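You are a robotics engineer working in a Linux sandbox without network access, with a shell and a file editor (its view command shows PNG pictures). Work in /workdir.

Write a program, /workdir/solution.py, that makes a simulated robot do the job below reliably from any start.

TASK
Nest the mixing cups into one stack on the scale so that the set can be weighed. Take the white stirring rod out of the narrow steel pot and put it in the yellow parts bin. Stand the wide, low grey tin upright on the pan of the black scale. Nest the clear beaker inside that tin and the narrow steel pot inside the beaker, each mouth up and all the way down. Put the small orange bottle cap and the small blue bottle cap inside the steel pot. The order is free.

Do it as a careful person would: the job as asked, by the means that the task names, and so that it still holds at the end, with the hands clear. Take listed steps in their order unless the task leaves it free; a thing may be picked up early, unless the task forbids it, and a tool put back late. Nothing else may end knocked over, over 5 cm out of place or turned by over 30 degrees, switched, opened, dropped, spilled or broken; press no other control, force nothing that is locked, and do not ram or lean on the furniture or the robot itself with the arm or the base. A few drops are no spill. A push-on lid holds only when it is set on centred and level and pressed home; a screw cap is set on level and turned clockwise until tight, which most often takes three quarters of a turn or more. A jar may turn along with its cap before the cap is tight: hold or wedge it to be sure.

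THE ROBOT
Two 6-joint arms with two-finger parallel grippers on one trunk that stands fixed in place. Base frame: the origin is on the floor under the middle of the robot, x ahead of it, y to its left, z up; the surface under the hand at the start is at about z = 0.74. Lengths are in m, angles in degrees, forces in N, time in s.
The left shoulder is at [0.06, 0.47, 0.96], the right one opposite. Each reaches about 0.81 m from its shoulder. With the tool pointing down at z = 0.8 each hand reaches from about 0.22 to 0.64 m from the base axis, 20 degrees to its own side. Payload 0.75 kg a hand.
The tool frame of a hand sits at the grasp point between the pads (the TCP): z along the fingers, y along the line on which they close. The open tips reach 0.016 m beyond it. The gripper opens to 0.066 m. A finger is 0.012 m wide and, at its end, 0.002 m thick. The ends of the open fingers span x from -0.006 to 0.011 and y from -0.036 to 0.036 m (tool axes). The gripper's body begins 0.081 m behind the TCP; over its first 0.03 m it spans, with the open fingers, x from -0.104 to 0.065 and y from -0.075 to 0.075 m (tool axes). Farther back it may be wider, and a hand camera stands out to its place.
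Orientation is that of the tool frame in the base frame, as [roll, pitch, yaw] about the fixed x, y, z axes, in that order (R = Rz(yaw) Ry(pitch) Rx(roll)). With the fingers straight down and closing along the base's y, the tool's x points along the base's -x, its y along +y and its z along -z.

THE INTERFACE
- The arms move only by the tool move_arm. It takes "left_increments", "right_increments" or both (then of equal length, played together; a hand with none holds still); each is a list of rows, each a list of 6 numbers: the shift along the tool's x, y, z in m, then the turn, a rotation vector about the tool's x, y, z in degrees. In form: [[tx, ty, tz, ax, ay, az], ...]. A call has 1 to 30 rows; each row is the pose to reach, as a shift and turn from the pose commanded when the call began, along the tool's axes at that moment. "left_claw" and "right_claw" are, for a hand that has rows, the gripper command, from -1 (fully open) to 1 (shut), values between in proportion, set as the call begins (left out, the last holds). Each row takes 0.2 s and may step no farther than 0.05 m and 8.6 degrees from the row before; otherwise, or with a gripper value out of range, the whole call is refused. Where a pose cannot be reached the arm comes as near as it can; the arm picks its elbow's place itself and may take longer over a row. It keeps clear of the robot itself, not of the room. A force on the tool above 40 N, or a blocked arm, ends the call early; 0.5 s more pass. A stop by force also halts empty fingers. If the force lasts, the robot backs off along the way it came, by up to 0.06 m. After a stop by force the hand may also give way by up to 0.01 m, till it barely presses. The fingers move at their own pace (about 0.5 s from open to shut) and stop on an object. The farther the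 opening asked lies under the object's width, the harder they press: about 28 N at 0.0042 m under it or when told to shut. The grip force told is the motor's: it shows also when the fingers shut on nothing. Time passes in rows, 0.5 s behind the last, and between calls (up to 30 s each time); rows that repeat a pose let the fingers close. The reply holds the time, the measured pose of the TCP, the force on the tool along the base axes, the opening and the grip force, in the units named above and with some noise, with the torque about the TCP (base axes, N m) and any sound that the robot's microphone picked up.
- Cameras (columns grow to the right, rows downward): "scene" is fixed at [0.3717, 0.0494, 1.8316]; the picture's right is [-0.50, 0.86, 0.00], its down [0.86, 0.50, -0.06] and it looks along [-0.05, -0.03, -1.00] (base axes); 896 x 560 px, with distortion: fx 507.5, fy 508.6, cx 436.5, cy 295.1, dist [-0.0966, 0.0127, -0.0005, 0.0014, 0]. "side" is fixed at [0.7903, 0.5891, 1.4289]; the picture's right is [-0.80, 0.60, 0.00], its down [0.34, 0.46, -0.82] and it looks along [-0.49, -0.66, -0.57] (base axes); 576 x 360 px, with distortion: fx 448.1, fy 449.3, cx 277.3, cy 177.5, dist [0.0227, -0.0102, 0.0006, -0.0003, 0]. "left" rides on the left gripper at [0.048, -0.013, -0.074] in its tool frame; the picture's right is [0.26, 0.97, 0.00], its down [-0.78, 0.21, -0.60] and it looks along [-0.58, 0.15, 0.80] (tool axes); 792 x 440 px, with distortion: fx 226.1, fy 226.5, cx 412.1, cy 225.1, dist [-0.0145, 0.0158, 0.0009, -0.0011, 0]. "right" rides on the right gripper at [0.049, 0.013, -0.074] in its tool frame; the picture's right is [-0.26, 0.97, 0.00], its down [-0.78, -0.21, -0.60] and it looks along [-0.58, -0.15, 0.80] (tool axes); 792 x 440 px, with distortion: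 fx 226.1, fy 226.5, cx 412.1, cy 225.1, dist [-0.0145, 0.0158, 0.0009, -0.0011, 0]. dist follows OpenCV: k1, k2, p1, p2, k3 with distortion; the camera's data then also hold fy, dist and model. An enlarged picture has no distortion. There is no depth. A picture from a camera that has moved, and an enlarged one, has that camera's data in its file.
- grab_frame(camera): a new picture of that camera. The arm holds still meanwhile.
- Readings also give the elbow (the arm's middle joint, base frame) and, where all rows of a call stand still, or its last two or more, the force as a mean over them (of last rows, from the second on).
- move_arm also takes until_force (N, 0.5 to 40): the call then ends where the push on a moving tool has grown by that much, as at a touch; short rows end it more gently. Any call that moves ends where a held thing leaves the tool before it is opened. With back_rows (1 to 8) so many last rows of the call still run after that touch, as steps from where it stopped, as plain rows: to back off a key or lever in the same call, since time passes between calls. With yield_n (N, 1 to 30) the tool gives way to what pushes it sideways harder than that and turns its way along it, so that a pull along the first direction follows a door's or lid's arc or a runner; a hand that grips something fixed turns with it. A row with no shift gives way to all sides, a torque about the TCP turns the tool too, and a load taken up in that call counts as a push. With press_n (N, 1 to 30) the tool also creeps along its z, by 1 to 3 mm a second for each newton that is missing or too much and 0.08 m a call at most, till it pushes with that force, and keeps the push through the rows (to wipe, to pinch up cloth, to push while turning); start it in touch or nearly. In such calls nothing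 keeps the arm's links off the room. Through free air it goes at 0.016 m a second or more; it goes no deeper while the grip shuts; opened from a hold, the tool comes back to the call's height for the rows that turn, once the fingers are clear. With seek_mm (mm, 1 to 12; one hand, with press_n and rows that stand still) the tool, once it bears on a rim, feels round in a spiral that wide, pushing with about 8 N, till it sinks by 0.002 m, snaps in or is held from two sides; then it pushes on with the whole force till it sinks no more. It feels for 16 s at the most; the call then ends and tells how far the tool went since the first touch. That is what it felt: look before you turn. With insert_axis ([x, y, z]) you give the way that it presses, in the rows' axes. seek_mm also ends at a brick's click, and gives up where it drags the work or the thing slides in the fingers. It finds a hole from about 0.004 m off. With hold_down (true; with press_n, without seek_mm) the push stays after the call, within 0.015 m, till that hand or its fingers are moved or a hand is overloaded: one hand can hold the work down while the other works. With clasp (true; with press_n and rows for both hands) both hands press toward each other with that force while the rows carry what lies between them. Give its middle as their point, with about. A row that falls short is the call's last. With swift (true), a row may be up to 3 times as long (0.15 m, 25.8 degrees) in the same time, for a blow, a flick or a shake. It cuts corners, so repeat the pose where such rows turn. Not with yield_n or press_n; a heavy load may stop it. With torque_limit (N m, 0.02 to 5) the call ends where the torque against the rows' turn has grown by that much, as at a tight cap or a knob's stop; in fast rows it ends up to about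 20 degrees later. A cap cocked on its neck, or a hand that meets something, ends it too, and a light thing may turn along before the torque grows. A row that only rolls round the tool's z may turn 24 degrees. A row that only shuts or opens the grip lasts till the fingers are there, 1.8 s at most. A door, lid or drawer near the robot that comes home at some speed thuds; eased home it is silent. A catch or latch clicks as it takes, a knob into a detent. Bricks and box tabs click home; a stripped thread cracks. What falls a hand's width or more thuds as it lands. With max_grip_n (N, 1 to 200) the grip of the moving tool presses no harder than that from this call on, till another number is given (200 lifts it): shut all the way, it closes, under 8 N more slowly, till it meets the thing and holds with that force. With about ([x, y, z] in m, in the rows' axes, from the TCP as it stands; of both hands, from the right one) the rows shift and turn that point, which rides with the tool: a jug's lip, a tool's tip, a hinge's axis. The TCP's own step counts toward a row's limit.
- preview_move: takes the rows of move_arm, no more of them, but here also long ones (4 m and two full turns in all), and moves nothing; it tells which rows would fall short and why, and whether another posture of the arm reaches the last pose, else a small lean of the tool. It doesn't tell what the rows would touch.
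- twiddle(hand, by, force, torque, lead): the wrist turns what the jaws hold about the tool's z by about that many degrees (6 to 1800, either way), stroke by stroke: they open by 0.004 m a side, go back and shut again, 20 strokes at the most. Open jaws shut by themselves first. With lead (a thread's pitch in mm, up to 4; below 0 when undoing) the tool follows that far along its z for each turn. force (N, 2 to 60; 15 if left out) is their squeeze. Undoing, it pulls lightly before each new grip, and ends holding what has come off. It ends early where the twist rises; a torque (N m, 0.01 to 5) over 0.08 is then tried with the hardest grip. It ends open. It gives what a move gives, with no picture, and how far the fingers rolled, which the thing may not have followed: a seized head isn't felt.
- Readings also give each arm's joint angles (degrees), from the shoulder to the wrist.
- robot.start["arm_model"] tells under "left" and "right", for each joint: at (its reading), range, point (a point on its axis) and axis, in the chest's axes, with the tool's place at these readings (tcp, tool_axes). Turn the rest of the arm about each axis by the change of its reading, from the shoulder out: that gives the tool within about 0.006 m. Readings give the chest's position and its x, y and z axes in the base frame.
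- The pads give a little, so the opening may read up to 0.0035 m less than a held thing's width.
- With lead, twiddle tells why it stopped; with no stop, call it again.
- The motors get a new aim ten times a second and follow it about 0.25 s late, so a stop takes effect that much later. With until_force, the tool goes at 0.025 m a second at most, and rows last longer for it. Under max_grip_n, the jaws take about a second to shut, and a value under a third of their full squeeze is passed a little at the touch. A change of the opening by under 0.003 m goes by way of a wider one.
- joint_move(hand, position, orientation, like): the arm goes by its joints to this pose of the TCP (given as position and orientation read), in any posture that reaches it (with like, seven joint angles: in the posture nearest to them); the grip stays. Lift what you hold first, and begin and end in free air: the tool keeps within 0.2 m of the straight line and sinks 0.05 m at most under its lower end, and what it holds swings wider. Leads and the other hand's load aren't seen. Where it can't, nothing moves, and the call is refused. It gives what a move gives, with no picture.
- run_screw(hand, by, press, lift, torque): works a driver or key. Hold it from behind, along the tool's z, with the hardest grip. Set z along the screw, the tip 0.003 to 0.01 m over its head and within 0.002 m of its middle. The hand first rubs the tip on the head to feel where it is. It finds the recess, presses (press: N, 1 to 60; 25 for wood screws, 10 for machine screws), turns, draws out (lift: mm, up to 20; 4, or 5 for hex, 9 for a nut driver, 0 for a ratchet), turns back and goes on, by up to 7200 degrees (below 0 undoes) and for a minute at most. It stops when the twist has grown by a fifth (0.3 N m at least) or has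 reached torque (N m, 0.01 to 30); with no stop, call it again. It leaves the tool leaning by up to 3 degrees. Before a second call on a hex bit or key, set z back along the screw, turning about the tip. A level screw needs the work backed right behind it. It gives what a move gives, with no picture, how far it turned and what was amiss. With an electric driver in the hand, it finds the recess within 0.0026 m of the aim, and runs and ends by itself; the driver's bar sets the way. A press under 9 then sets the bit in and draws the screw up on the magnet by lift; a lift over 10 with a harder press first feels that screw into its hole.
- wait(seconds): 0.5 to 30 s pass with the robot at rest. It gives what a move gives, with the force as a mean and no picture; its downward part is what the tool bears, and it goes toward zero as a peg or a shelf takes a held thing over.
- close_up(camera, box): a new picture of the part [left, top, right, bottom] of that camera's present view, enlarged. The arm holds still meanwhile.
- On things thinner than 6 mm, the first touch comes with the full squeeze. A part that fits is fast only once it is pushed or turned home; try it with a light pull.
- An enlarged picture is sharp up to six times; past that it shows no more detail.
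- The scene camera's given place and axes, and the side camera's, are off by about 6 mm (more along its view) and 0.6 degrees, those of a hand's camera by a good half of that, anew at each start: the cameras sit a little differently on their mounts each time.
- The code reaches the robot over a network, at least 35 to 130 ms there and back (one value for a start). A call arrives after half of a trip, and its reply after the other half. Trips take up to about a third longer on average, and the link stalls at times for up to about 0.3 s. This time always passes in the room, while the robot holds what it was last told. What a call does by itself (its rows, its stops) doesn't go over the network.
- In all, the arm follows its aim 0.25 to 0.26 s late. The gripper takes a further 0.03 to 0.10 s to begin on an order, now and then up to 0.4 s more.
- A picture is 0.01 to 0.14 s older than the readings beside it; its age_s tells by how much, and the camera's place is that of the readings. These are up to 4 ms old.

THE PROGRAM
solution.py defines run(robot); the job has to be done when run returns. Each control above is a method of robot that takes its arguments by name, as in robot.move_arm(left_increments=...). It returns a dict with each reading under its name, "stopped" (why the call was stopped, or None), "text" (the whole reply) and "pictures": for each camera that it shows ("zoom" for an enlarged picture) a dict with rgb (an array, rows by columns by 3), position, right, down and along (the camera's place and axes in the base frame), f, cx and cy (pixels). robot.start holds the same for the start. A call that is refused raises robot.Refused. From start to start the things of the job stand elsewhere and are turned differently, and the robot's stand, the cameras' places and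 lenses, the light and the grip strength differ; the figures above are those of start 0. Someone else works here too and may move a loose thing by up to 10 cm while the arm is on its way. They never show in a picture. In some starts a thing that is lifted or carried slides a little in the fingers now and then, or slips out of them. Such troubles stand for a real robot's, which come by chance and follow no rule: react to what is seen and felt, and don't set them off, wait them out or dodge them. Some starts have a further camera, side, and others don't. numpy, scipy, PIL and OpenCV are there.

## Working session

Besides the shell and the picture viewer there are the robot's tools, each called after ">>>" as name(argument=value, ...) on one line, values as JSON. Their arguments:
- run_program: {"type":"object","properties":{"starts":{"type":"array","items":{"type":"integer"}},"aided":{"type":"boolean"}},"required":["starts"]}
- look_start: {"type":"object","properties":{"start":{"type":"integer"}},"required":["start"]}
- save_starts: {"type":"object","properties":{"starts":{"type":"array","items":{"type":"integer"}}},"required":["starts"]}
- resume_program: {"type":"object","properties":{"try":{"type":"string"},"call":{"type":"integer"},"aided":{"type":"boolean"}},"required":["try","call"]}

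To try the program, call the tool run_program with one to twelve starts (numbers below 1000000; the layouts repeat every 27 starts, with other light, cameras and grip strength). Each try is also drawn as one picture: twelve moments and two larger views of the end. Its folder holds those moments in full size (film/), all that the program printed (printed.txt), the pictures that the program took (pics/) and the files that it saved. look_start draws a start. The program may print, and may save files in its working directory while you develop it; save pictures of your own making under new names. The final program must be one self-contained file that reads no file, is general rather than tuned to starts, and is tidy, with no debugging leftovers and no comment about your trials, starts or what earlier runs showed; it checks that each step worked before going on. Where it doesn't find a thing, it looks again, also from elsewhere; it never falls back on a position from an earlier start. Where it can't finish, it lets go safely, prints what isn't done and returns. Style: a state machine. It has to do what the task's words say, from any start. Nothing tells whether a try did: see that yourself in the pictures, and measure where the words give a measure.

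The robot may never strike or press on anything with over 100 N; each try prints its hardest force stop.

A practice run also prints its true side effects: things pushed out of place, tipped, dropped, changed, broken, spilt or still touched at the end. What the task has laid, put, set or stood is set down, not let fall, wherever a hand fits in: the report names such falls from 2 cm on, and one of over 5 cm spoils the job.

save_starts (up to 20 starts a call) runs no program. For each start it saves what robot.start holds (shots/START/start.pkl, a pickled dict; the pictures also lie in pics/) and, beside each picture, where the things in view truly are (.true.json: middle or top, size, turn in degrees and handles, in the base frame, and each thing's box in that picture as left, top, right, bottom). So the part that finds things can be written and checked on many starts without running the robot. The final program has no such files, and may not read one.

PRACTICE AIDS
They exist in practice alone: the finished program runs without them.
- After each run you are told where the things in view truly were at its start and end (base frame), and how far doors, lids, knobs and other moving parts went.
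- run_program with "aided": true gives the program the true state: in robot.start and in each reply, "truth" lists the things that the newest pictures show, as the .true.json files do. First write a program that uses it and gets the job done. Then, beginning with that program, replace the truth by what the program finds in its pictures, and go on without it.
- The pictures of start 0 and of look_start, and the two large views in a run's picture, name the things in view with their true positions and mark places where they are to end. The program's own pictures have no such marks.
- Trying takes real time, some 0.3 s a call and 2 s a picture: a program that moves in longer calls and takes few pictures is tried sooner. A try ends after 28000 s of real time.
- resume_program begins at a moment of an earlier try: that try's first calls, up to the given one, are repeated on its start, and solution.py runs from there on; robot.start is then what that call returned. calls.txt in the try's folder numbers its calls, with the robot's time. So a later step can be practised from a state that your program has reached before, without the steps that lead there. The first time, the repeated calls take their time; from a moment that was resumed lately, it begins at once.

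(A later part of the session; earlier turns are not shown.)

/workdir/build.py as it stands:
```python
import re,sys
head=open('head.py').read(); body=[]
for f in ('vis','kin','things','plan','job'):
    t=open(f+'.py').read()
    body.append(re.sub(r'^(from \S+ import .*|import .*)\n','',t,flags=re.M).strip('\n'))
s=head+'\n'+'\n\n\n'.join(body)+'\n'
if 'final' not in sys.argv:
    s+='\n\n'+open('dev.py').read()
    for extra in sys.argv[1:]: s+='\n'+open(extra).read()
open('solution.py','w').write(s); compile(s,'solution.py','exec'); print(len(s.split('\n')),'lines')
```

```bash
cd /workdir && cat kin.py
```

```text
from vis import *
class Chain:
    """Kinematics of one arm, from the robot's own description of it."""

    def __init__(self, model, chest):
        used = [i for i, (low, high) in enumerate(model["range"]) if high > low]
        self.used = used
        self.rest = np.radians(model["at"])[used]
        self.limits = np.radians(model["range"])[used]
        self.points = np.array(model["point"])[used] + chest
        self.axes = unit(np.array(model["axis"])[used])
        self.tcp = np.array(model["tcp"]) + chest
        u, _, v = np.linalg.svd(np.array(model["tool_axes"]).T)
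        self.tool = u @ v
        self.shoulder = self.points[1]

    def forward(self, joints):
        """The TCP's place and axes, the Jacobian there and the joints' places."""
        rotation, shift, points, axes = np.eye(3), np.zeros(3), [], []
        for point, axis, spin in zip(self.points, self.axes, turn(self.axes * (joints - self.rest)[:, None])):
            points.append(rotation @ point + shift)
            axes.append(rotation @ axis)
            shift = shift + rotation @ (point - spin @ point)
            rotation = rotation @ spin
        place = rotation @ self.tcp + shift
        return place, rotation @ self.tool, np.c_[np.cross(axes, place - np.array(points)), axes].T, np.array(points)

    def outward(self, joints):
        """The level direction in which the arm reaches."""
        return turn(self.axes[0] * (joints[0] - self.rest[0])) @ unit(np.cross(self.axes[1], UP))

    def inverse(self, place, axes, joints, roll=0.0):
        """Joint angles for a pose, from a guess nearby, and what is left of the way.

        With a straight wrist a slight lean would take a great roll of the forearm; that is then kept near `roll`.
        """
        for _ in range(60):
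            at, turned, jacobian, _ = self.forward(joints)
            miss = np.r_[place - at, 0.2 * rotvec_of(axes @ turned.T)]
            jacobian[3:] *= 0.2
            steady = np.diag([0, 0, 0, 3e-5 + 0.002 * math.exp(-(joints[4] / 0.14) ** 2), 0, 0])
            step = np.linalg.solve(jacobian.T @ jacobian + steady + 3e-5 * np.eye(6),
                                   jacobian.T @ miss - steady @ (joints - roll))
            if np.abs(step).max() < 2e-5:
                break
            joints = np.clip(joints + step * min(1, 0.4 / np.abs(step).max()), *self.limits.T)
        return joints, float(np.linalg.norm(np.r_[miss[:3], 0.3 * miss[3:]]))


TIP = np.array([0.0025, 0.0, 0.016])
FULL_OPENING = 0.066
STIFFNESS = 700  # N for each m that the aim lies under the tips
STRETCH = 0.58  # with the wrist farther from the shoulder, the elbow is too straight to be steered
# The gripper's rail, motor and camera: their x and y spans and how far behind the fingertips they begin.
BODY = [((-0.036, 0.036), (-0.075, 0.075), 0.097), ((-0.104, -0.03), (-0.028, 0.028), 0.097),
        ((0.035, 0.066), (-0.03, 0.03), 0.082)]


def pointing(heading, tilt, roll=0.0):
    """Tool axes: fingers down, swung out by `tilt` degrees toward `heading`, then rolled about themselves."""
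    return (about_up(heading) @ turn([0, -math.radians(tilt), 0]) @ np.diag([-1.0, 1, -1])
            @ about_up(math.radians(roll)))


class Blocked(Exception):
    """A move was stopped or fell short."""


class Hand:
    """One arm with its camera. Places are those of the point between the fingertips, in the scene's frame."""

    def __init__(self, link, name):
        self.link, self.name = link, name
        start = link.robot.start
        self.chain = Chain(start["arm_model"][name], np.array(start["chest position"]))
        self.mount = self.read_axes.T @ View(start["pictures"][name]).axes
        self.eye_to_tip = np.array([-0.0455, 0.0125 if name == "left" else -0.0125, 0.092])
        self.bias, self.skew, self.grip_limit = np.zeros(3), np.eye(3), 200
        self.drift, self.way = np.zeros(6), np.zeros(6)
        self.aim = self.joints() + self.softness(self.joints())[0]
        self.goal = self.tip, self.read_axes

    def value(self, key):
        return self.link.reading[f"{self.name}_{key}"]

    @property
    def read_axes(self):
        return Rotation.from_euler("xyz", self.value("orientation"), degrees=True).as_matrix()

    @property
    def axes(self):
        return self.read_axes @ self.skew

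    @property
    def tip(self):
        return np.array(self.value("position")) + self.read_axes @ TIP + self.bias

    @property
    def opening(self):
        return self.value("width")

    def joints(self):
        """The joints' angles, made finer with the reading of the tool's pose."""
        joints = np.radians(self.value("joint angles"))[self.chain.used]
        return self.chain.inverse(np.array(self.value("position")), self.read_axes, joints, joints[3])[0]

    def hulls(self):
        """Convex pieces that together cover the arm and its gripper."""
        _, _, _, points = self.chain.forward(self.joints())
        bones = [points[1], points[2], points[4], self.tip - self.bias - 0.11 * self.read_axes[:, 2]]
        cube = box_corners(*[(-0.04, 0.04)] * 3) + self.bias
        parts = [box_corners(xs, ys, (-back, -back - 0.045)) for xs, ys, back in BODY] + finger_hulls(self.opening)
        return ([np.vstack([a + cube, b + cube]) for a, b in zip(bones, bones[1:])]
                + [self.tip + part @ self.read_axes.T for part in parts])

    def stretch(self, place, axes):
        """How far the wrist is from the shoulder at a pose."""
        return np.linalg.norm(place - self.bias - axes @ (TIP + [0, 0, 0.2]) - self.chain.shoulder)

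    def reach(self, places):
        """The level distance of places from the shoulder."""
        return np.linalg.norm((places - self.bias - self.chain.shoulder)[..., :2], axis=-1)

    def eased(self, place, axes):
        """Tool axes, swung out as far as it takes to reach a place."""
        swung = [turn(about_up(self.heading(place)) @ [0, -angle, 0]) @ axes for angle in np.radians(np.arange(0, 15, 0.5))]
        return next((option for option in swung if self.stretch(place, option) <= STRETCH), axes)

    def heading(self, place):
        away = np.asarray(place) - self.bias - self.chain.shoulder
        return np.arctan2(away[..., 1], away[..., 0])

    def posture(self, place, tilt, roll=0.0):
        """Tool axes that lie in the arm's own plane."""
        return pointing(self.heading(place), tilt, roll)

    def solve(self, place, axes, guess):
        return self.chain.inverse(place - self.bias - axes @ TIP, axes, guess)

    def path(self, place, joints, stops, pace, slack=0.006):
        """Joint angles row by row along straight lines through the stops; the tool turns along with the arm."""
        axes, rows = self.goal[1], []
        axes = about_up(self.heading(place) - self.heading(self.goal[0])) @ axes
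        for end, end_axes in stops:
            first, last = about_up(-self.heading(place)) @ axes, about_up(-self.heading(end)) @ end_axes
            spin = rotvec_of(last @ first.T)
            total = np.degrees(np.linalg.norm(spin) + abs(self.heading(end) - self.heading(place)))
            count = max(1, math.ceil(max(np.linalg.norm(end - place) / pace, total / 6)))
            for part in np.arange(1, count + 1) / count:
                at = place + part * (end - place)
                joints, miss = self.solve(at, about_up(self.heading(at)) @ turn(part * spin) @ first, joints)
                if miss > slack:
                    raise Blocked(f"the {self.name} arm does not reach {np.round(at, 3)}")
                rows.append(joints)
            place, axes = end, end_axes
        return rows

    def softness(self, joints):
        """How far each joint sags under the arm's weight, and how far its friction holds it back."""
        at, _, _, points = self.chain.forward(joints)
        elbow, wrist, tcp = (np.array([points[2], points[4], at]) - self.chain.shoulder) @ self.chain.outward(joints)
        load = 0.4 * elbow + 0.8 * wrist + 0.6 * tcp
        return (np.radians([0, -2.0 * load, 0, 0, -2.5 * (tcp - wrist), 0]),
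                np.radians([0.12, 0.33 + load, 0.4, 0, 0.2, 0]))

    def travel(self, stops, pace, touching=False):
        """Move through the stops, leading each joint by its sag and its friction."""
        before, aims, aim = self.joints(), [], self.aim
        start = self.goal[0] if touching else self.tip
        last = self.solve(*self.goal, before)[0] if touching else before
        for joints in self.path(start, last, stops, pace):
            sag, play = self.softness(joints)
            going = np.abs(joints - last) > math.radians(0.04)
            self.way = np.where(going, np.sign(joints - last), self.way)
            aim = np.where(going | (play == 0), joints + sag + self.drift + self.way * play, aim)
            last = np.where(going, joints, last)
            aims.append(aim)
        self.goal = stops[-1]
        while aims:
            self.ensure(self.send(aims))
        self.ensure("fell short" if np.linalg.norm(self.tip - self.goal[0]) > 0.035 else None)
        if not touching:
            now = self.joints()
            sag, play = self.softness(now)
            lead = self.aim - now - sag
            went = (now - before) * self.way > math.radians(0.12)
            self.drift = np.where(went, lead - self.way * play, np.clip(self.drift, lead - play, lead + play)) * (play > 0)

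    def ensure(self, stopped):
        """After a stop, start afresh from where the arm is."""
        if stopped:
            self.goal, self.aim = (self.tip, self.read_axes), self.joints()
            self.way, self.drift = np.zeros(6), np.zeros(6)
            raise Blocked(f"the {self.name} arm stopped: {stopped}")

    @staticmethod
    def row(start, place, axes):
        """The shift and turn, along the tool's own axes, from one pose of the TCP to another."""
        return np.r_[start[1].T @ (place - start[0]), np.degrees(rotvec_of(start[1].T @ axes))]

    def send(self, aims):
        """Play as many aims as one call takes and remove them from the list. Tells why the call stopped, if it did."""
        start, rows, last = self.chain.forward(self.aim), [], np.zeros(6)
        while aims and len(rows) < 26:
            self.aim = aims.pop(0)
            row = self.row(start, *self.chain.forward(self.aim)[:2])
            count = math.ceil(max(np.linalg.norm((row - last)[:3]) / 0.048, np.linalg.norm((row - last)[3:]) / 8.3, 0.1))
            rows += [(last + (row - last) * (k + 1) / count).tolist() for k in range(count)]
            last = row
        rows += rows[-1:] * min(2, 30 - len(rows))
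        return self.link.call("move_arm", **{f"{self.name}_increments": rows})["stopped"]

    def move(self, place, axes=None, pace=0.03, within=None, rounds=4):
        """Go to a pose; with `within`, correct until the reading is that near."""
        place, axes = np.array(place, float), self.goal[1] if axes is None else axes
        for _ in range(rounds):
            self.travel([(place, axes)], pace)
            if within is None or np.linalg.norm(self.tip - place) < within:
                break

    def sink(self, depth):
        """Go straight down, gently and yielding to what is in the way. Tells how far the hand stayed behind."""
        self.travel([(self.goal[0] - depth * UP, self.goal[1])], 0.005, touching=True)
        return self.tip[2] - self.goal[0][2]

    def nudge(self, shift):
        """Shift the aim alone: in touch, that changes the push without a jerk."""
        place, axes, _, _ = self.chain.forward(self.aim)
        self.goal = self.goal[0] + shift, self.goal[1]
        self.ensure(self.send([self.chain.inverse(place + shift, axes, self.aim, self.aim[3])[0]]))

    def creep_down(self, place, axes, run_up):
        """Come down to a place from a little above it, steered by nudges that keep the joints' friction all one way.

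        Tells whether the hand got there; it gives up where something holds it back.
        """
        self.move(place + (run_up + 0.002) * UP, axes, pace=0.005)
        self.sink(0.002)
        for _ in range(30):
            way = place - self.tip
            if way[2] > -0.0006 or self.tip[2] - self.goal[0][2] > 0.011:
                break
            self.nudge(np.r_[np.clip(0.4 * way[:2], -0.001, 0.001), max(0.7 * way[2], -0.002)])
        arrived = self.tip[2] < place[2] + 0.003
        if arrived:
            self.poise(axes)
        return arrived

    def poise(self, axes):
        """Take the present aim as the one that holds the hand where it is, on its way down."""
        now = self.joints()
        sag, play = self.softness(now)
        self.way = np.sign(self.solve(self.tip - 0.01 * UP, axes, now)[0] - self.solve(self.tip, axes, now)[0])
        self.drift, self.goal = (self.aim - now - sag - self.way * play) * (play > 0), (self.tip, axes)

    def bear_down(self, force, lowest, aside=0.0, alarm=lambda: False):
        """Push down with a force until the tips sink no more, pass a level or the alarm holds; then ease off.

        The tips may settle sideways as the push sets in; from then on they are steered to that spot, shifted by `aside`.
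        """
        spot, levels = self.tip, []
        for _ in range(90):
            if self.tip[2] < lowest or (len(levels) > 4 and levels[-5] - levels[-1] < 0.0005):
                break
            lead = self.tip[2] - self.goal[0][2]
            lacking = min((force - self.value("ft_force")[2]) / STIFFNESS, 2 * force / STIFFNESS - lead)
            if 0.004 < lead < 0.012:
                spot = spot + np.clip(self.tip - spot, -0.0007, 0.0007)
            self.nudge(np.r_[0.6 * (spot + aside * (lead > 0.006) - self.tip)[:2], -np.clip(lacking, -0.002, 0.005)])
            if lacking < 0.005:
                self.link.call("wait", seconds=7)
                levels.append(self.tip[2])
                if alarm():
                    break
        self.nudge(self.tip - self.goal[0])

    def grip(self, opening, force=200):
        claw = float(np.clip(1 - 2 * opening / FULL_OPENING, -1, 1))
        limit = {} if force == self.grip_limit else {"max_grip_n": force}
        self.link.call("move_arm", **{f"{self.name}_increments": [[0.0] * 6] * 2, f"{self.name}_claw": claw}, **limit)
        self.grip_limit = force

    def pinch_lightly(self, opening):
        """Shut on a thin wall so that the fingers can slide along it; a touch that came too hard is made anew."""
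        for _ in range(4):
            self.grip(opening)
            self.grip(0, force=3)
            if self.value("gripper_force") < 6.5 or self.opening < 0.001:
                break
        return self.opening

    def clears_robot(self, place, axes):
        """Whether the arm can take a pose without meeting the robot's own body."""
        row = self.row(self.chain.forward(self.aim), place - self.bias - axes @ TIP, axes)
        return "robot's body" not in self.link.call("preview_move", **{f"{self.name}_increments": [row.tolist()]})["text"]

    def aim_camera(self, view):
        view.axes = self.axes @ self.mount
        view.place = self.tip - self.axes @ self.eye_to_tip
        return view

    def look(self, points=None, masked=True):
        """A picture from the hand's camera, enlarged to some points of space if they are given."""
        lens = self.aim_camera(self.link.lens[self.name])
        view = self.aim_camera(self.link.picture(self.name, None if points is None else lens.project(points)))
        for hull in finger_hulls(self.opening) if masked else ():
            view.hide(self.tip + hull @ self.axes.T)
        return view

    def calibrate(self):
        """Measure where the open fingers are in the hand's own camera."""
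        around = np.array([[x, y, z] for x, z in ((0.015, 0.005), (-0.03, -0.03)) for y in (-0.045, 0.045)])
        view = self.look(self.tip + around @ self.axes.T, masked=False)
        found = locate(view, finger_wire(self.opening), Pose(self.tip, self.axes), [0.012] * 3)
        if found.support > 0.35:
            self.eye_to_tip = self.axes.T @ (found.centre - view.place)

    def anchor(self, view, found, known):
        """Correct the hand's place and lean so that a thing is seen at its known pose."""
        level, centre = swing(found.axis, known.axis), known.centre
        shift = centre - self.tip - level @ (found.centre - self.tip)
        self.rebase(self.bias + shift, self.read_axes.T @ level @ self.axes)
        self.aim_camera(view)

    def rebase(self, bias, skew):
        self.goal, self.bias, self.skew = (self.goal[0] + bias - self.bias, self.goal[1]), bias, skew


class Link:
    """The robot, with its latest reading."""

    def __init__(self, robot):
        self.robot, self.reading = robot, robot.start
        self.lens = {name: View(picture) for name, picture in robot.start["pictures"].items()}

    def call(self, name, **arguments):
        reply = getattr(self.robot, name)(**arguments)
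        if "left_position" in reply:
            self.reading = reply
        return reply

    def picture(self, camera, pixels=None):
        """A new picture, enlarged to the box around some pixels if they are given."""
        if pixels is None:
            return View(self.call("grab_frame", camera=camera)["pictures"][camera])
        size = np.array([self.lens[camera].width, self.lens[camera].height])
        low, high = np.clip(pixels.min(0), 0, size - 60), np.clip(pixels.max(0), 60, size)
        box = [int(v) for v in (*low, *np.maximum(high, low + 60))]
        return View(self.call("close_up", camera=camera, box=box)["pictures"]["zoom"])
```

```bash
cd /workdir && cat plan.py; cat head.py; cat t39.py t38.py
```

```text
from things import *
from collections import Counter, namedtuple

# How a thing is gripped: the opening before, the fingers' distance from its axis, their depth under its top,
# the widths that show a good hold, and the opening that lets it go.
Grip = namedtuple("Grip", "opening wall depth widths release")
GRIPS = {
    "rod": Grip(0.04, 0.0, 0.007, (0.001, 0.014), 0.02),
    "tin": Grip(0.034, 0.043, 0.018, (0.0005, 0.008), 0.014),
    "beaker": Grip(0.034, 0.0342, 0.018, (0.0005, 0.008), 0.014),
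    "pot": Grip(0.03, 0.03, 0.014, (0.0005, 0.008), 0.011),
    "nest": Grip(0.034, 0.032, 0.024, (0.002, 0.014), 0.018),
    "ledge": Grip(0.02, 0.0335, -0.0015, (0.001, 0.0054), 0.011),
    **{cap: Grip(0.056, 0.0, 0.009, (0.032, 0.039), 0.04) for cap in CAPS},
}
LIFT, HOVER = 0.017, 0.01  # how high a thing is carried over what it passes, and held over where it goes


def gripper_points(opening):
    """Points all over the underside of a gripper, from between its tips."""
    body = [box_corners(np.linspace(*xs, 4), np.linspace(*ys, 7), [-back]) for xs, ys, back in BODY]
    hulls = finger_hulls(opening)
    blades = [hull[:4] + part * (hull[4:8] - hull[:4]) for hull in hulls[::2] for part in (0.25, 0.5, 0.75)]
    return np.vstack(body + hulls + blades)


def tilt_cost(tilt):
    return max(tilt - 12, 0) ** 2 / 100 + max(12 - tilt, 0) / 30


def ceiling(hand, place, axes):
    """The point over a place from which a hand comes down to it: as high as it easily reaches."""
    lifts = [lift for lift in np.arange(0, 1.04 - place[2], 0.01) if hand.stretch(place + lift * UP, axes) < STRETCH - 0.012]
    return place + max(lifts, default=0) * UP


class Transfer:
    """One way to take a round thing somewhere: the hand, its tilt and yaw, and the side of the wall it pinches."""

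    def __init__(self, bench, name, host, target, hand, tilt, yaw, side):
        self.bench, self.name, self.host, self.target = bench, name, host, target
        self.hand, self.tilt, self.yaw, self.side = hand, tilt, math.radians(yaw), side
        self.grip, self.source = GRIPS["nest" if bench.is_nest(name) else name], bench.at[name]
        self.key, self.hides_host = (name, hand.name, yaw, side), name in VESSELS and host in VESSELS

    def attitude(self, tip):
        return pointing(self.hand.heading(tip) + self.yaw, self.tilt)

    def pose(self, top):
        """The tool's pose when the thing's top is at a place."""
        offset = [0.6 * self.grip.depth * math.tan(math.radians(self.tilt)), self.side * self.grip.wall, -self.grip.depth]
        tip = top
        for _ in range(3):
            tip = top + about_up(self.hand.heading(tip) + self.yaw) @ offset
        return tip, self.attitude(tip)

    def pick_pose(self):
        return self.pose(self.source.centre)

    def look_pose(self):
        tip, axes = self.pose(self.source.centre + (self.grip.depth + 0.06) * UP)
        tip = tip + (0.02 + 0.001 * max(self.tilt - 20, 0)) * unit(axes[:, 0] * [1, 1, 0])
        return tip, self.attitude(tip)

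    def near_pose(self):
        return self.pose(self.source.centre + (self.grip.depth + 0.015) * UP)

    def hover(self):
        """Where the thing's top is just before it goes down."""
        mouth = self.bench.mouth(self.host) if self.host else self.target[2] - HEIGHT[self.name]
        return np.r_[self.target[:2], mouth + HEIGHT[self.name] + HOVER]

    def aside(self, part):
        """A place beside the hover from which the camera looks past the thing at its host."""
        out, across, _ = about_up(self.hand.heading(self.target) + self.yaw).T
        gap = SHAPES[self.host].radius + SHAPES[self.name].radius + 0.014
        return self.hover() - part * (self.side * gap * across + np.clip(0.0026 * (self.tilt - 8), 0, 0.065) * out)

    def stations(self):
        """The places at which the camera looks for the host: the farthest free one first, the hover last."""
        if not self.hides_host:
            return [self.hover()]
        bench, corners = self.bench, SHAPES[self.name].corners
        ignored = bench.with_contents(self.name) + [self.host]
        free = [part for part in (1, 0.85, 0.7, 0.55)
                if bench.clearance(self.aside(part) + corners, ignored) > 0.022 and bench.outside(self.aside(part)) < 0]
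        return [self.aside(part) for part in free[:1] + [0.4, 0]]

    def route(self, start, end):
        """Places for the thing's top from one to another, low in case it slips: round what is tall rather than over it."""
        bench, hand, shape = self.bench, self.hand, SHAPES[self.name]
        tip, axes = self.pose(start)
        rigid = np.vstack([tip - start + gripper_points(self.grip.release) @ axes.T, shape.corners])
        bends = level_grid(*AREA, 0.025, 0).reshape(-1, 3)
        bends = bends[(bench.outside(bends) < -shape.radius) & (hand.reach(bends) < max(hand.reach(start), hand.reach(end)))]
        bends, parts = np.vstack([(start + end) / 2, bends]), np.linspace(0, 1, 17)[:, None, None]
        ways = np.vstack([start + parts[:-1] * (bends - start), bends + parts * (end - bends)]).swapaxes(0, 1)
        turns = turn((hand.heading(start) - hand.heading(ways)).reshape(-1, 1) * UP)
        under = bench.skyline(ways.reshape(-1, 1, 3) + rigid @ turns, bench.with_contents(self.name))
        levels = (under - rigid[:, 2]).max(1).reshape(len(ways), -1)
        levels[:, 0] = start[2] - LIFT
        ways[..., 2] = LIFT + cv2.dilate(levels, np.ones((1, 3)))
        heights, steps = ways[:, 1:, 2] - shape.height - BENCH, np.linalg.norm(np.diff(ways, axis=1), axis=-1)
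        way = ways[(steps * (1 + (heights / 0.035) ** 2)).sum(1).argmin()]
        straight = np.linalg.norm(np.diff(way, 2, axis=0), axis=1) < 0.0005
        return [way[0], *way[1:-1][~straight], way[-1], end]

    def stops(self):
        return [self.look_pose(), self.pick_pose(), self.pose(self.hover()), self.pose(self.target)]

    def posture_cost(self):
        usual_side = 1 if self.hand.name == "right" else -1
        brink = self.bench.outside(self.aside(0.7) if self.hides_host else self.target) + (0.01 if self.host else 0.04)
        cramped = self.bench.outside(self.target, near_side=False) + 0.065 if self.host == "beaker" else 0
        return (tilt_cost(self.tilt) + 4 * abs(self.yaw) + 0.6 * (self.side == -usual_side)
                + 30 * max(brink, 0) + 250 * max(cramped, 0))

    def cost(self):
        """How awkward this way is: reach, posture, nearness to other things and reach over unknown ground."""
        stops = self.stops()
        spare = STRETCH - max(self.hand.stretch(*stop) for stop in stops)
        if spare < 0.004:
            return math.inf
        cost = self.posture_cost() + (max(0.03 - spare, 0) / 0.015) ** 2
        carried = self.bench.with_contents(self.name)
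        for (tip, axes), opening, under in ((stops[1], self.grip.opening, self.bench.carrier(self.name, self.source.centre)),
                                            (stops[-1], self.grip.release, self.host)):
            points = tip + gripper_points(opening) @ axes.T
            around = self.bench.with_contents(under) + [self.bench.carrier(under, self.bench.at[under].centre)] if under else []
            cost += 400 * max(0.016 - self.bench.clearance(points, carried + around), 0)
            unknown = self.bench.outside(points[points[:, 0] > tip[0] - 0.03], near_side=False).max()
            cost += 12 * max(unknown, 0) + 40 * max(unknown - 0.03, 0)
        return cost

    def is_possible(self):
        try:
            self.hand.path(self.hand.tip, self.hand.joints(), self.stops(), 0.06, slack=0.003)
        except Blocked:
            return False
        lowest = self.pick_pose(), self.stops()[-1]
        tip, axes = min(lowest, key=lambda pose: pose[0][0])
        return self.hand.clears_robot(tip - [0.005, 0, 0.005], axes)


class Push(Transfer):
    """One way to press the pot home in the beaker: first with spread fingers, then with one fingertip on its rim."""

    def __init__(self, bench, hand, tilt, side):
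        super().__init__(bench, "beaker", None, bench.at["beaker"].centre, hand, tilt, 0, side)
        self.grip, self.key = GRIPS["ledge"], ("push", hand.name, side)

    def middle_pose(self, height, back=0.0):
        """The tool's pose with its tips so high over the beaker's rim, on its axis or short of it."""
        tip = self.target + about_up(self.hand.heading(self.target)) @ [0.002 - back, 0, height]
        return tip, self.attitude(tip)


class RodTransfer(Transfer):
    """One way to take the rod by an end and lay it in the bin, its free end first."""

    SLOPE = 18

    def __init__(self, bench, hand, end, roll, heading):
        self.bench, self.name, self.host, self.hand = bench, "rod", "bin", hand
        self.grip, self.source = GRIPS["rod"], bench.at["rod"]
        self.along, self.roll = end * self.source.axes[:, 0], roll
        self.azimuth = math.atan2(self.along[1], self.along[0])
        self.tilt = math.degrees(math.asin(self.along[2])) - self.SLOPE
        self.heading = heading + math.atan2(*bench.at["bin"].axes[1::-1, 0])
        self.skewness = abs(math.sin(heading))
        self.leans = bench.is_in("rod", "pot")
        self.key = "rod", hand.name, end, roll

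    def pick_pose(self):
        axes = pointing(self.azimuth, self.tilt, self.roll)
        return self.source.centre + 0.062 * self.along + (self.grip.depth if self.leans else 0) * axes[:, 2], axes

    def look_pose(self):
        tip, axes = self.pick_pose()
        if self.leans:
            return tip - 0.06 * unit(self.along * [1, 1, 0]) + 0.04 * UP, pointing(self.azimuth, 22, self.roll)
        return tip + 0.07 * UP, axes

    def near_pose(self):
        tip, axes = self.pick_pose()
        return tip - 0.03 * axes[:, 2], axes

    def lifted_pose(self):
        tip, axes = self.pick_pose()
        return tip + (0.021 * unit(self.along * [1, 1, 0]) + 0.095 * UP if self.leans else 0.04 * UP), axes

    def lay_pose(self, lift=0.0):
        """Upright in the bin, clear of its long walls and as deep as the gripper's body clears its rim."""
        along, across, _ = self.bench.at["bin"].axes.T @ about_up(self.heading)[:, 0]
        return self.bench.at["bin"].points([0.056 * along, 0.03 * across, lift - 0.088]), pointing(self.heading, 0, self.roll)

    def stops(self):
        return [self.look_pose(), self.pick_pose(), self.lifted_pose(), self.lay_pose(0.155), self.lay_pose()]

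    def posture_cost(self):
        yaws = [(heading + math.radians(self.roll) - self.hand.heading(tip) + np.pi) % (2 * np.pi) - np.pi
                for heading, (tip, _) in ((self.azimuth, self.pick_pose()), (self.heading, self.lay_pose()))]
        return 0.3 * abs(yaws[0]) + 0.3 * abs(yaws[1] - yaws[0]) + self.skewness + self.roll / 90


class Planner:
    """Chooses the next transfer. The pot goes into the beaker on the bench, where the arms are not stretched."""

    ORDER = ("rod", "tin") + CAPS + ("pot", "beaker")
    RELAY_COST = 2.5

    def __init__(self, bench, hands):
        self.bench, self.hands = bench, hands
        self.failures, self.goal = Counter(), None

    def note_failure(self, transfer):
        self.failures.update([transfer.key, self.goal])

    def is_open(self, name):
        """Whether a thing is still to be put in its place, and that is still worth a try."""
        bench = self.bench
        return name in bench.at and HOST[name] in bench.at and not bench.is_done(name) and self.failures[name] < 7

    def is_ready(self, name):
        if name == "beaker":
            return self.bench.is_done("tin") and not self.is_open("pot")
        return name not in CAPS + ("pot",) or not self.bench.is_in("rod", "pot")

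    def next(self):
        for self.goal in self.ORDER:
            transfer = self.is_open(self.goal) and self.is_ready(self.goal) and self.step_toward(self.goal)
            if transfer:
                return transfer
        return None

    def step_toward(self, name):
        bench = self.bench
        if name == "rod":
            return self.best(self.rod_ways())[1]
        if name in ("tin", "pot") and bench.is_in("beaker", "tin"):
            spots = self.spots("beaker", bench.at["tin"].centre)
            return self.best([way for spot in spots for way in self.ways("beaker", spot)])[1]
        if name == "pot" and bench.is_in("pot", "beaker"):
            return self.best([Push(bench, hand, tilt, side) for hand in self.hands
                              for tilt in range(4, 33, 2) for side in (1, -1)])[1]
        return self.round_transfer(name)

    def price(self, way):
        return way.cost() + 1.2 * self.failures[way.key]

    def best(self, ways):
        """The cheapest way that the arm can follow, with its cost."""
        priced = sorted(((self.price(way), way) for way in ways), key=lambda pair: pair[0])
        return next((pair for pair in priced[:40] if pair[0] < 30 and pair[1].is_possible()), (math.inf, None))

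    def rod_ways(self):
        ends = (1,) if self.bench.is_in("rod", "pot") else (1, -1)
        return [RodTransfer(self.bench, hand, end, roll, math.radians(half + off)) for hand in self.hands
                for end in ends for roll in (0, 180) for half in (0, 180) for off in (-30, -15, 0, 15, 30)]

    def ways(self, name, spot=None):
        """All ways to take a thing to its host, or else to a spot of the bench."""
        host, target = (HOST[name], self.target(name)) if spot is None else (None, spot)
        return [Transfer(self.bench, name, host, target, hand, tilt, yaw, side) for hand in self.hands
                for tilt in range(0, 41, 2) for yaw in (0, -15, 15, -30, 30) for side in ((0,) if name in CAPS else (1, -1))]

    def target(self, name):
        """Where a thing's top is when it is let go at its host."""
        top = self.bench.at[HOST[name]].centre
        if name in CAPS:
            return np.r_[top[:2], self.bench.mouth("pot") + GRIPS[name].depth - 0.007]
        if name == "pot":
            return top + SNUG_RISE * UP
        if name == "tin":
            toward = unit(sum(hand.chain.shoulder + hand.bias - top for hand in self.hands) * [1, 1, 0])
            top = top + toward * np.clip(min(hand.reach(top) for hand in self.hands) - 0.61, 0, 0.014)
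        return top + (HEIGHT[name] - FLOOR_DEPTH[HOST[name]]) * UP

    def round_transfer(self, name):
        """Straight to the host, or first to a spot of the bench from which that is much easier.

        For the pot, it may be the beaker that goes to such a spot.
        """
        bench = self.bench
        cost, choice = self.best(self.ways(name))
        if cost < self.RELAY_COST + 1.5:
            return choice
        for mover, other in [("beaker", "pot"), ("pot", "beaker")] if name == "pot" else [(name, HOST[name])]:
            for spot in self.spots(mover, bench.at[other].centre):
                ways, before = self.ways(mover, spot), dict(bench.at)
                bench.relocate(mover, spot)
                rest = min(map(self.price, self.ways(name))) + self.RELAY_COST * (2 if (name, mover) == ("pot", "pot") else 1)
                bench.at = before
                first_cost, first = self.best(ways) if rest < cost else (math.inf, None)
                if first_cost + rest < cost:
                    cost, choice = first_cost + rest, first
        return choice

    def spots(self, name, target):
        """Free places on the bench for a thing, those first that need the least reach on its way to a target."""
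        bench, radius = self.bench, SHAPES[name].radius
        grid = level_grid(*AREA, 0.01, BENCH + HEIGHT[name]).reshape(-1, 3)
        gaps = np.min([bench.beyond(other, grid) - radius - (0.016 if other == "scale" else 0.03)
                       for other in bench.at if other not in bench.with_contents(name)], 0)
        grid = grid[(gaps > 0) & (bench.outside(grid) < -0.014)]

        def strain(end):
            reach = [np.maximum(hand.reach(grid), hand.reach(end)) for hand in self.hands]
            return np.maximum(np.min(reach, 0) - 0.54, 0) ** 2

        merit = -(strain(bench.at[name].centre) + strain(target) + np.maximum(bench.outside(grid) + 0.04, 0) ** 2
                  + 0.002 * np.linalg.norm(grid - bench.at[name].centre, axis=1))
        return [grid[index] for index in best_apart(grid, merit, 6, 0.025)] if len(grid) else []
"""Nest the tin, the beaker and the pot on the scale, with the caps in the pot and the rod in the bin."""
import math
from collections import Counter, namedtuple
from enum import Enum

import cv2
import numpy as np
from scipy.spatial.transform import Rotation
import sys,re,glob
for d in sorted(sum([glob.glob('runs/%s_*'%a) for a in sys.argv[1:]],[])):
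    o=d[-8:]; cur=None
    for l in open(d+'/log.txt'):
        m=re.match(r"  ==> \('(.*?)', '(.).*host (\S+)",l)
        if m and (m[3] in('beaker','tin','pot') or m[1]=='push'): o+='\n    %s %s'%(m[1][:3],m[2]); cur=m[1]
        elif m: cur=None
        m=re.match(r"   creep #\d+ (\w+) (.*?) ?end (\[.*?\])",l)
        if m and cur:
            S=[[float(x) for x in re.split('[,/]',s)] for s in m[2].split()]
            at=min(S,key=lambda s:abs(s[2]-9)) if S else 0
            o+=' <%s n%d rim %s end%s>'%(m[1][0],len(S),at if cur!='push' else '',re.sub(r'\s+',' ',m[3]))
        m=re.match(r"   sink #\d+ (\S+) lag (\S+) side (\[.*?\])",l)
        if m and cur: o+=' %s'%(m[2])
        m=re.match(r"   gauge (\S+)",l)
        if m and cur=='push': o+=' g'+m[1]
    print(o[:1500])
import sys,re,glob
for d in sorted(sum([glob.glob('runs/%s_*'%a) for a in sys.argv[1:]],[])):
    o=d[-8:]; cur=None
    for l in open(d+'/log.txt'):
        m=re.match(r"  ==> \('(.*?)', '(.).*host (\S+)",l)
        if m and m[3] in('beaker','tin','pot'): o+=' | %s %s'%(m[1][:3],m[2]); cur=1
        elif m: cur=None
        m=re.match(r"   sink #\d+ 20.0 lag (\S+) side (\[.*?\])",l)
        if m and cur: o+=' %s%s'%(m[1],re.sub(r'\s+',' ',m[2]).replace('[ ','['))
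    print(o[:330])
```

```bash
cd /workdir && cat resume.txt; python build.py && cat dev.py
```

```text
031_start111
h = job.hands[0]; L = job.link
def st(tag): print(tag, 't %.1f w %.4f Fg %.1f' % (L.reading['t'], h.opening, h.value('gripper_force')), 'tip', h.tip * 1000, 'F', h.value('ft_force'))
def tr():
    r = L.call('grab_frame', camera='left'); T = {t['name']: t for t in r['truth']}
    b, p = T['lab beaker'], T['stirrer pot']; print('   truth', b['centre'], b['yaw'], b.get('tilt'), p['centre'])
Hand.grip = _grip0
st('begin'); tr()
for k in range(4):
    h.grip(0, force=3); st('shut')
    for s in (0.5, 0.5, 2):
        L.call('wait', seconds=s); st('   wait')
    h.grip(0.02 if k < 2 else 0.008); st('open')
tr()
for o in (0.0036, 0.0032, 0.0028, 0.0024):
    h.grip(0.012); h.grip(o); st('pos %.4f' % o); L.call('wait', seconds=1); st('   wait')
h.grip(0.012); h.grip(0.003); st('pos'); tr()
for k in range(16):
    h.nudge(np.array([0, 0, -np.clip((18 - h.value('ft_force')[2]) / 700, -0.002, 0.005)])); L.call('wait', seconds=5); st('push')
    if k % 3 == 2: tr()
tr()
raise SystemExit
2006 lines
# ---- development hooks (not part of the final program)
import pickle, time, traceback, sys as _sys
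np.set_printoptions(suppress=True, precision=1, linewidth=220)
_log = open('log.txt', 'w'); _D = dict(n=0, job=None, truth={}, pic=0, calls=0)
def note(*a): print(*a, file=_log, flush=True)
_T0 = time.time()
_names = {id(v): k for k, v in SHAPES.items()}
_call0 = Link.call
def _call(self, name, **a):
    r = _call0(self, name, **a); _D['calls'] += 1
    if r.get('pictures'): _D['pic'] = _D['calls']
    for t in r.get('truth') or []:
        _D['truth'][t['name'] + ('' if t['name'] != 'lid' else str([x for x in r['truth'] if x['name'] == 'lid'].index(t)))] = dict(t, call=_D['calls'])
    if name == 'preview_move' and 'body' in r['text']: note('  pv #%d' % _D['calls'], r['text'][:150])
    if name == 'move_arm':
        t = r['text']
        if r['stopped'] or 'short' in t or 'sound' in t or 'heard' in t:
            h = _D['job'] and _D['job'].hand
            if h: note('  !! stretch %.3f F %s tip %s goal %s' % (h.stretch(h.tip, h.read_axes), h.value('ft_force'), h.tip * 1000, h.goal[0] * 1000))
            note('  !! #%d' % _D['calls'], r['stopped'], '|', ' '.join(x for x in t.split('\n') if not x.startswith(('left_', 'right_', 'chest', 't:')))[:300])
    return r
Link.call = _call
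_locate0 = locate
def locate(view, shape, prior, shift, lean=0.0, yaw=0.0):
    f = _locate0(view, shape, prior, shift, lean, yaw); _D['n'] += 1
    who = _sys._getframe(1).f_code.co_name; nm = _names.get(id(shape), type(shape).__name__)
    note('   L%03d #%d %s %s off %s lean %s sup %.2f seen %.2f' % (_D['n'], _D['pic'], who, nm, (f.centre - prior.centre) * 1000, np.degrees((f.axis - prior.axis)[:2]), f.support, f.seen))
    im = (255 * (view.rgb / 255.) ** .75).astype(np.uint8)
    cv2.drawContours(im, cv2.findContours(view.hidden, cv2.RETR_LIST, cv2.CHAIN_APPROX_NONE)[0], -1, (0, 120, 255), 1)
    u = outline(view, shape, f)[1]
    for q in u[view.shows(u)]: cv2.circle(im, tuple((q * 16).round().astype(int)), 20, (255, 0, 0), -1, cv2.LINE_AA, 4)
    cv2.imwrite('L%03d.jpg' % _D['n'], im[..., ::-1])
    d = {k: x for k, x in view.__dict__.items() if k not in ('_cache', 'rgb', 'hidden')}
    pickle.dump(dict(view=d, rgb=cv2.imencode('.png', view.rgb)[1], hidden=cv2.imencode('.png', view.hidden)[1], name=nm, who=who, offset=getattr(shape, 'shift', None),
                     prior=(prior.centre, prior.axes), found=(f.centre, f.axes), args=(shift, lean, yaw)), open('L%03d.pkl' % _D['n'], 'wb'))
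    return f
_TR = {'tin': 'scrap tin', 'beaker': 'lab beaker', 'pot': 'stirrer pot', 'rod': 'stirring rod', 'scale': 'bench scale pan', 'bin': 'repair kit bin'}
def _true(n):
    t = _D['truth'].get(_TR.get(n))
    if not t: return None
    c = np.array(t.get('centre') or t['top'], float)
    if n == 'beaker': a = math.radians(t['yaw']); c[:2] += .002 * np.array([math.cos(a), math.sin(a)])
    return c, t.get('tilt'), t.get('foot_top_z')
_sink0 = Hand.sink
def _sink(self, depth):
    j = _D['job']; t = j.transfer; s = ''
    if t and j.load and _D['truth'] and t.host and _true(t.name) and _true(t.host):
        _call(j.link, 'grab_frame', camera=self.name)
        p = j.held_pose(); a, b = _true(t.name), _true(t.host)
        s = 'EST mid %s TRUE mid %s tilt %s z %s' % ((p.centre - p.axis * HEIGHT[t.name] / 2 - j.bench.at[t.host].centre)[:2] * 1000, (a[0] - b[0])[:2] * 1000, a[1], a[2]) + ' EST foot z %.4f' % (p.centre[2] - HEIGHT[t.name])
    before = self.tip; lag = _sink0(self, depth)
    note('   sink #%d %.1f lag %.1f side %s F %s w %.4f' % (_D['calls'], depth * 1000, lag * 1000, (self.tip - before)[:2] * 1000, self.value('ft_force'), self.opening), s)
    return lag
Hand.sink = _sink
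def _rise():
    a, b = _true('pot'), _true('beaker')
    return ' TRUE rise %.1f tilts %s %s' % ((a[0][2] + .04 - b[0][2] - .0478) * 1000, a[1], b[1]) if a and b else ''
_bd0 = Hand.bear_down
def _bd(self, force, lowest, *more):
    j = _D['job']; rim = j.bench.at['beaker'].centre; z = []; n0 = Hand.nudge; a = self.tip; t0 = j.link.reading['t']; b0 = _D['truth'] and _true('beaker')[0]
    def nud(s, shift):
        z.append('%.1f/%.0f/%.0f' % ((s.tip[2] - rim[2]) * 1000, (s.tip[2] - s.goal[0][2]) * 1000, s.value('ft_force')[2])); _D['side'] = (s.tip - a)[:2] * 1000; _D['F'] = s.value('ft_force')
        if _D['truth'] and len(z) % 4 == 1:
            _call(j.link, 'grab_frame', camera=s.name); b = _true('beaker'); z[-1] += '{%s t%s rd%s}' % ((b[0][:2] - b0[:2]) * 1000, b[1], _D['side'])
        return n0(s, shift)
    Hand.nudge = nud
    try: r = _bd0(self, force, lowest, *more)
    finally:
        Hand.nudge = n0
        if _D['truth']: _call(j.link, 'grab_frame', camera=self.name)
        note('   bear #%d %.0f s from %s z/lead/F' % (_D['calls'], j.link.reading['t'] - t0, (a - rim) * 1000), ' '.join(z), 'side', _D['side'], 'F', _D['F'], 'w %.4f' % self.opening, _rise())
    return r
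Hand.bear_down = _bd
_fit0 = Bench.fit
def _fit(self, view, name, shift, lean):
    f = _fit0(self, view, name, shift, lean)
    if self.is_nest(name): note('   gauge %.1f off %s sup %.2f' % (self.rise * 1000, (f.centre - self.at[name].centre) * 1000, f.support), _rise())
    return f
Bench.fit = _fit
_cd0 = Hand.creep_down
def _cd(self, place, axes, run_up):
    z = []; n0 = Hand.nudge
    def nud(s, shift):
        z.append('%.1f,%.1f,%.1f/%.0f' % (*((s.tip - place) * 1000), (s.tip[2] - s.goal[0][2]) * 1000)); return n0(s, shift)
    Hand.nudge = nud
    try: r = _cd0(self, place, axes, run_up)
    finally: Hand.nudge = n0
    note('   creep #%d %s' % (_D['calls'], r), ' '.join(z), 'end', (self.tip - place) * 1000, 'F', self.value('ft_force'))
    return r
Hand.creep_down = _cd
_grip0 = Hand.grip
def _grip(self, opening, force=200):
    _grip0(self, opening, force)
    if opening == 0 and (force == 200 or self.opening > .0005): note('   shut #%d w %.4f Fg %.1f tip %s' % (_D['calls'], self.opening, self.value('gripper_force'), (self.tip - _D['job'].transfer.source.centre) * 1000))
Hand.grip = _grip
_mv0 = Hand.move
def _mv(self, place, axes=None, pace=0.03, within=None, rounds=4):
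    t0 = Hand.travel; e = []
    def tr(s, *a, **k): t0(s, *a, **k); e.append(str((s.tip - s.goal[0]) * 1000))
    Hand.travel = tr
    try: _mv0(self, place, axes, pace, within, rounds)
    finally: Hand.travel = t0
    if len(e) > 2: note('   mv', *e, 'q', np.degrees(self.joints()[3:]))
Hand.move = _mv
_cp0 = coloured_part
def coloured_part(view, name, white, pose, radius):
    r = _cp0(view, name, white, pose, radius)
    if radius > 0.02:
        note('   peer #%d %s %.2f' % (_D['pic'], name, r))
    return r
def run(robot):
    if robot.start['t'] < 0.5:
        pickle.dump(robot.start, open('start.pkl', 'wb')); return Job(robot).run()
    folder, *extra = open('/workdir/resume.txt').read().split('\n')
    st = dict(pickle.load(open('/workdir/runs/%s/start.pkl' % folder, 'rb')))
    class R:
        start = st
        def __getattr__(s, n): return getattr(robot, n)
    job = Job(R()); job.link.reading = robot.wait(seconds=0.5)
    for h in job.hands: h.aim = h.joints() + h.softness(h.joints())[0]; h.goal = h.tip, h.read_axes
    exec('\n'.join(extra), dict(globals(), job=job)); job.run()
def _wrap(name):
    f = getattr(Job, name)
    def g(self):
        _D['job'] = self; h = self.hand
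        note('%s #%d t=%.0f real %.0f' % (name.upper(), _D['calls'], self.link.reading['t'], time.time() - _T0), *(('w %.4f' % h.opening, 'tip', h.tip * 1000, 'bias', h.bias * 1000, 'skew', np.degrees(rotvec_of(h.skew))) if self.transfer else ()))
        try: r = f(self)
        except Exception as e:
            note('  XX', type(e).__name__, e)
            if not isinstance(e, (Setback, Blocked)): note(traceback.format_exc())
            raise
        if name == 'survey': note('  AT', ' '.join('%s %s' % (k, np.round(p.centre * 1000)) for k, p in self.bench.at.items()), 'missing', self.bench.missing())
        if name == 'plan' and self.transfer:
            t = self.transfer; note('  ==>', t.key, 'host', getattr(t, 'host', None), 'tilt %.0f cost %.1f' % (t.tilt, t.cost()), getattr(t, 'target', 0) * 1000)
        if name in ('grasp', 'align'): note('  load', self.load.centre * 1000, 'lean', np.degrees(self.held_pose().axis[:2]), 'w', h.opening)
        return r
    setattr(Job, name, g)
for _s in State:
    if _s is not State.FINISH: _wrap(_s.name.lower())
```

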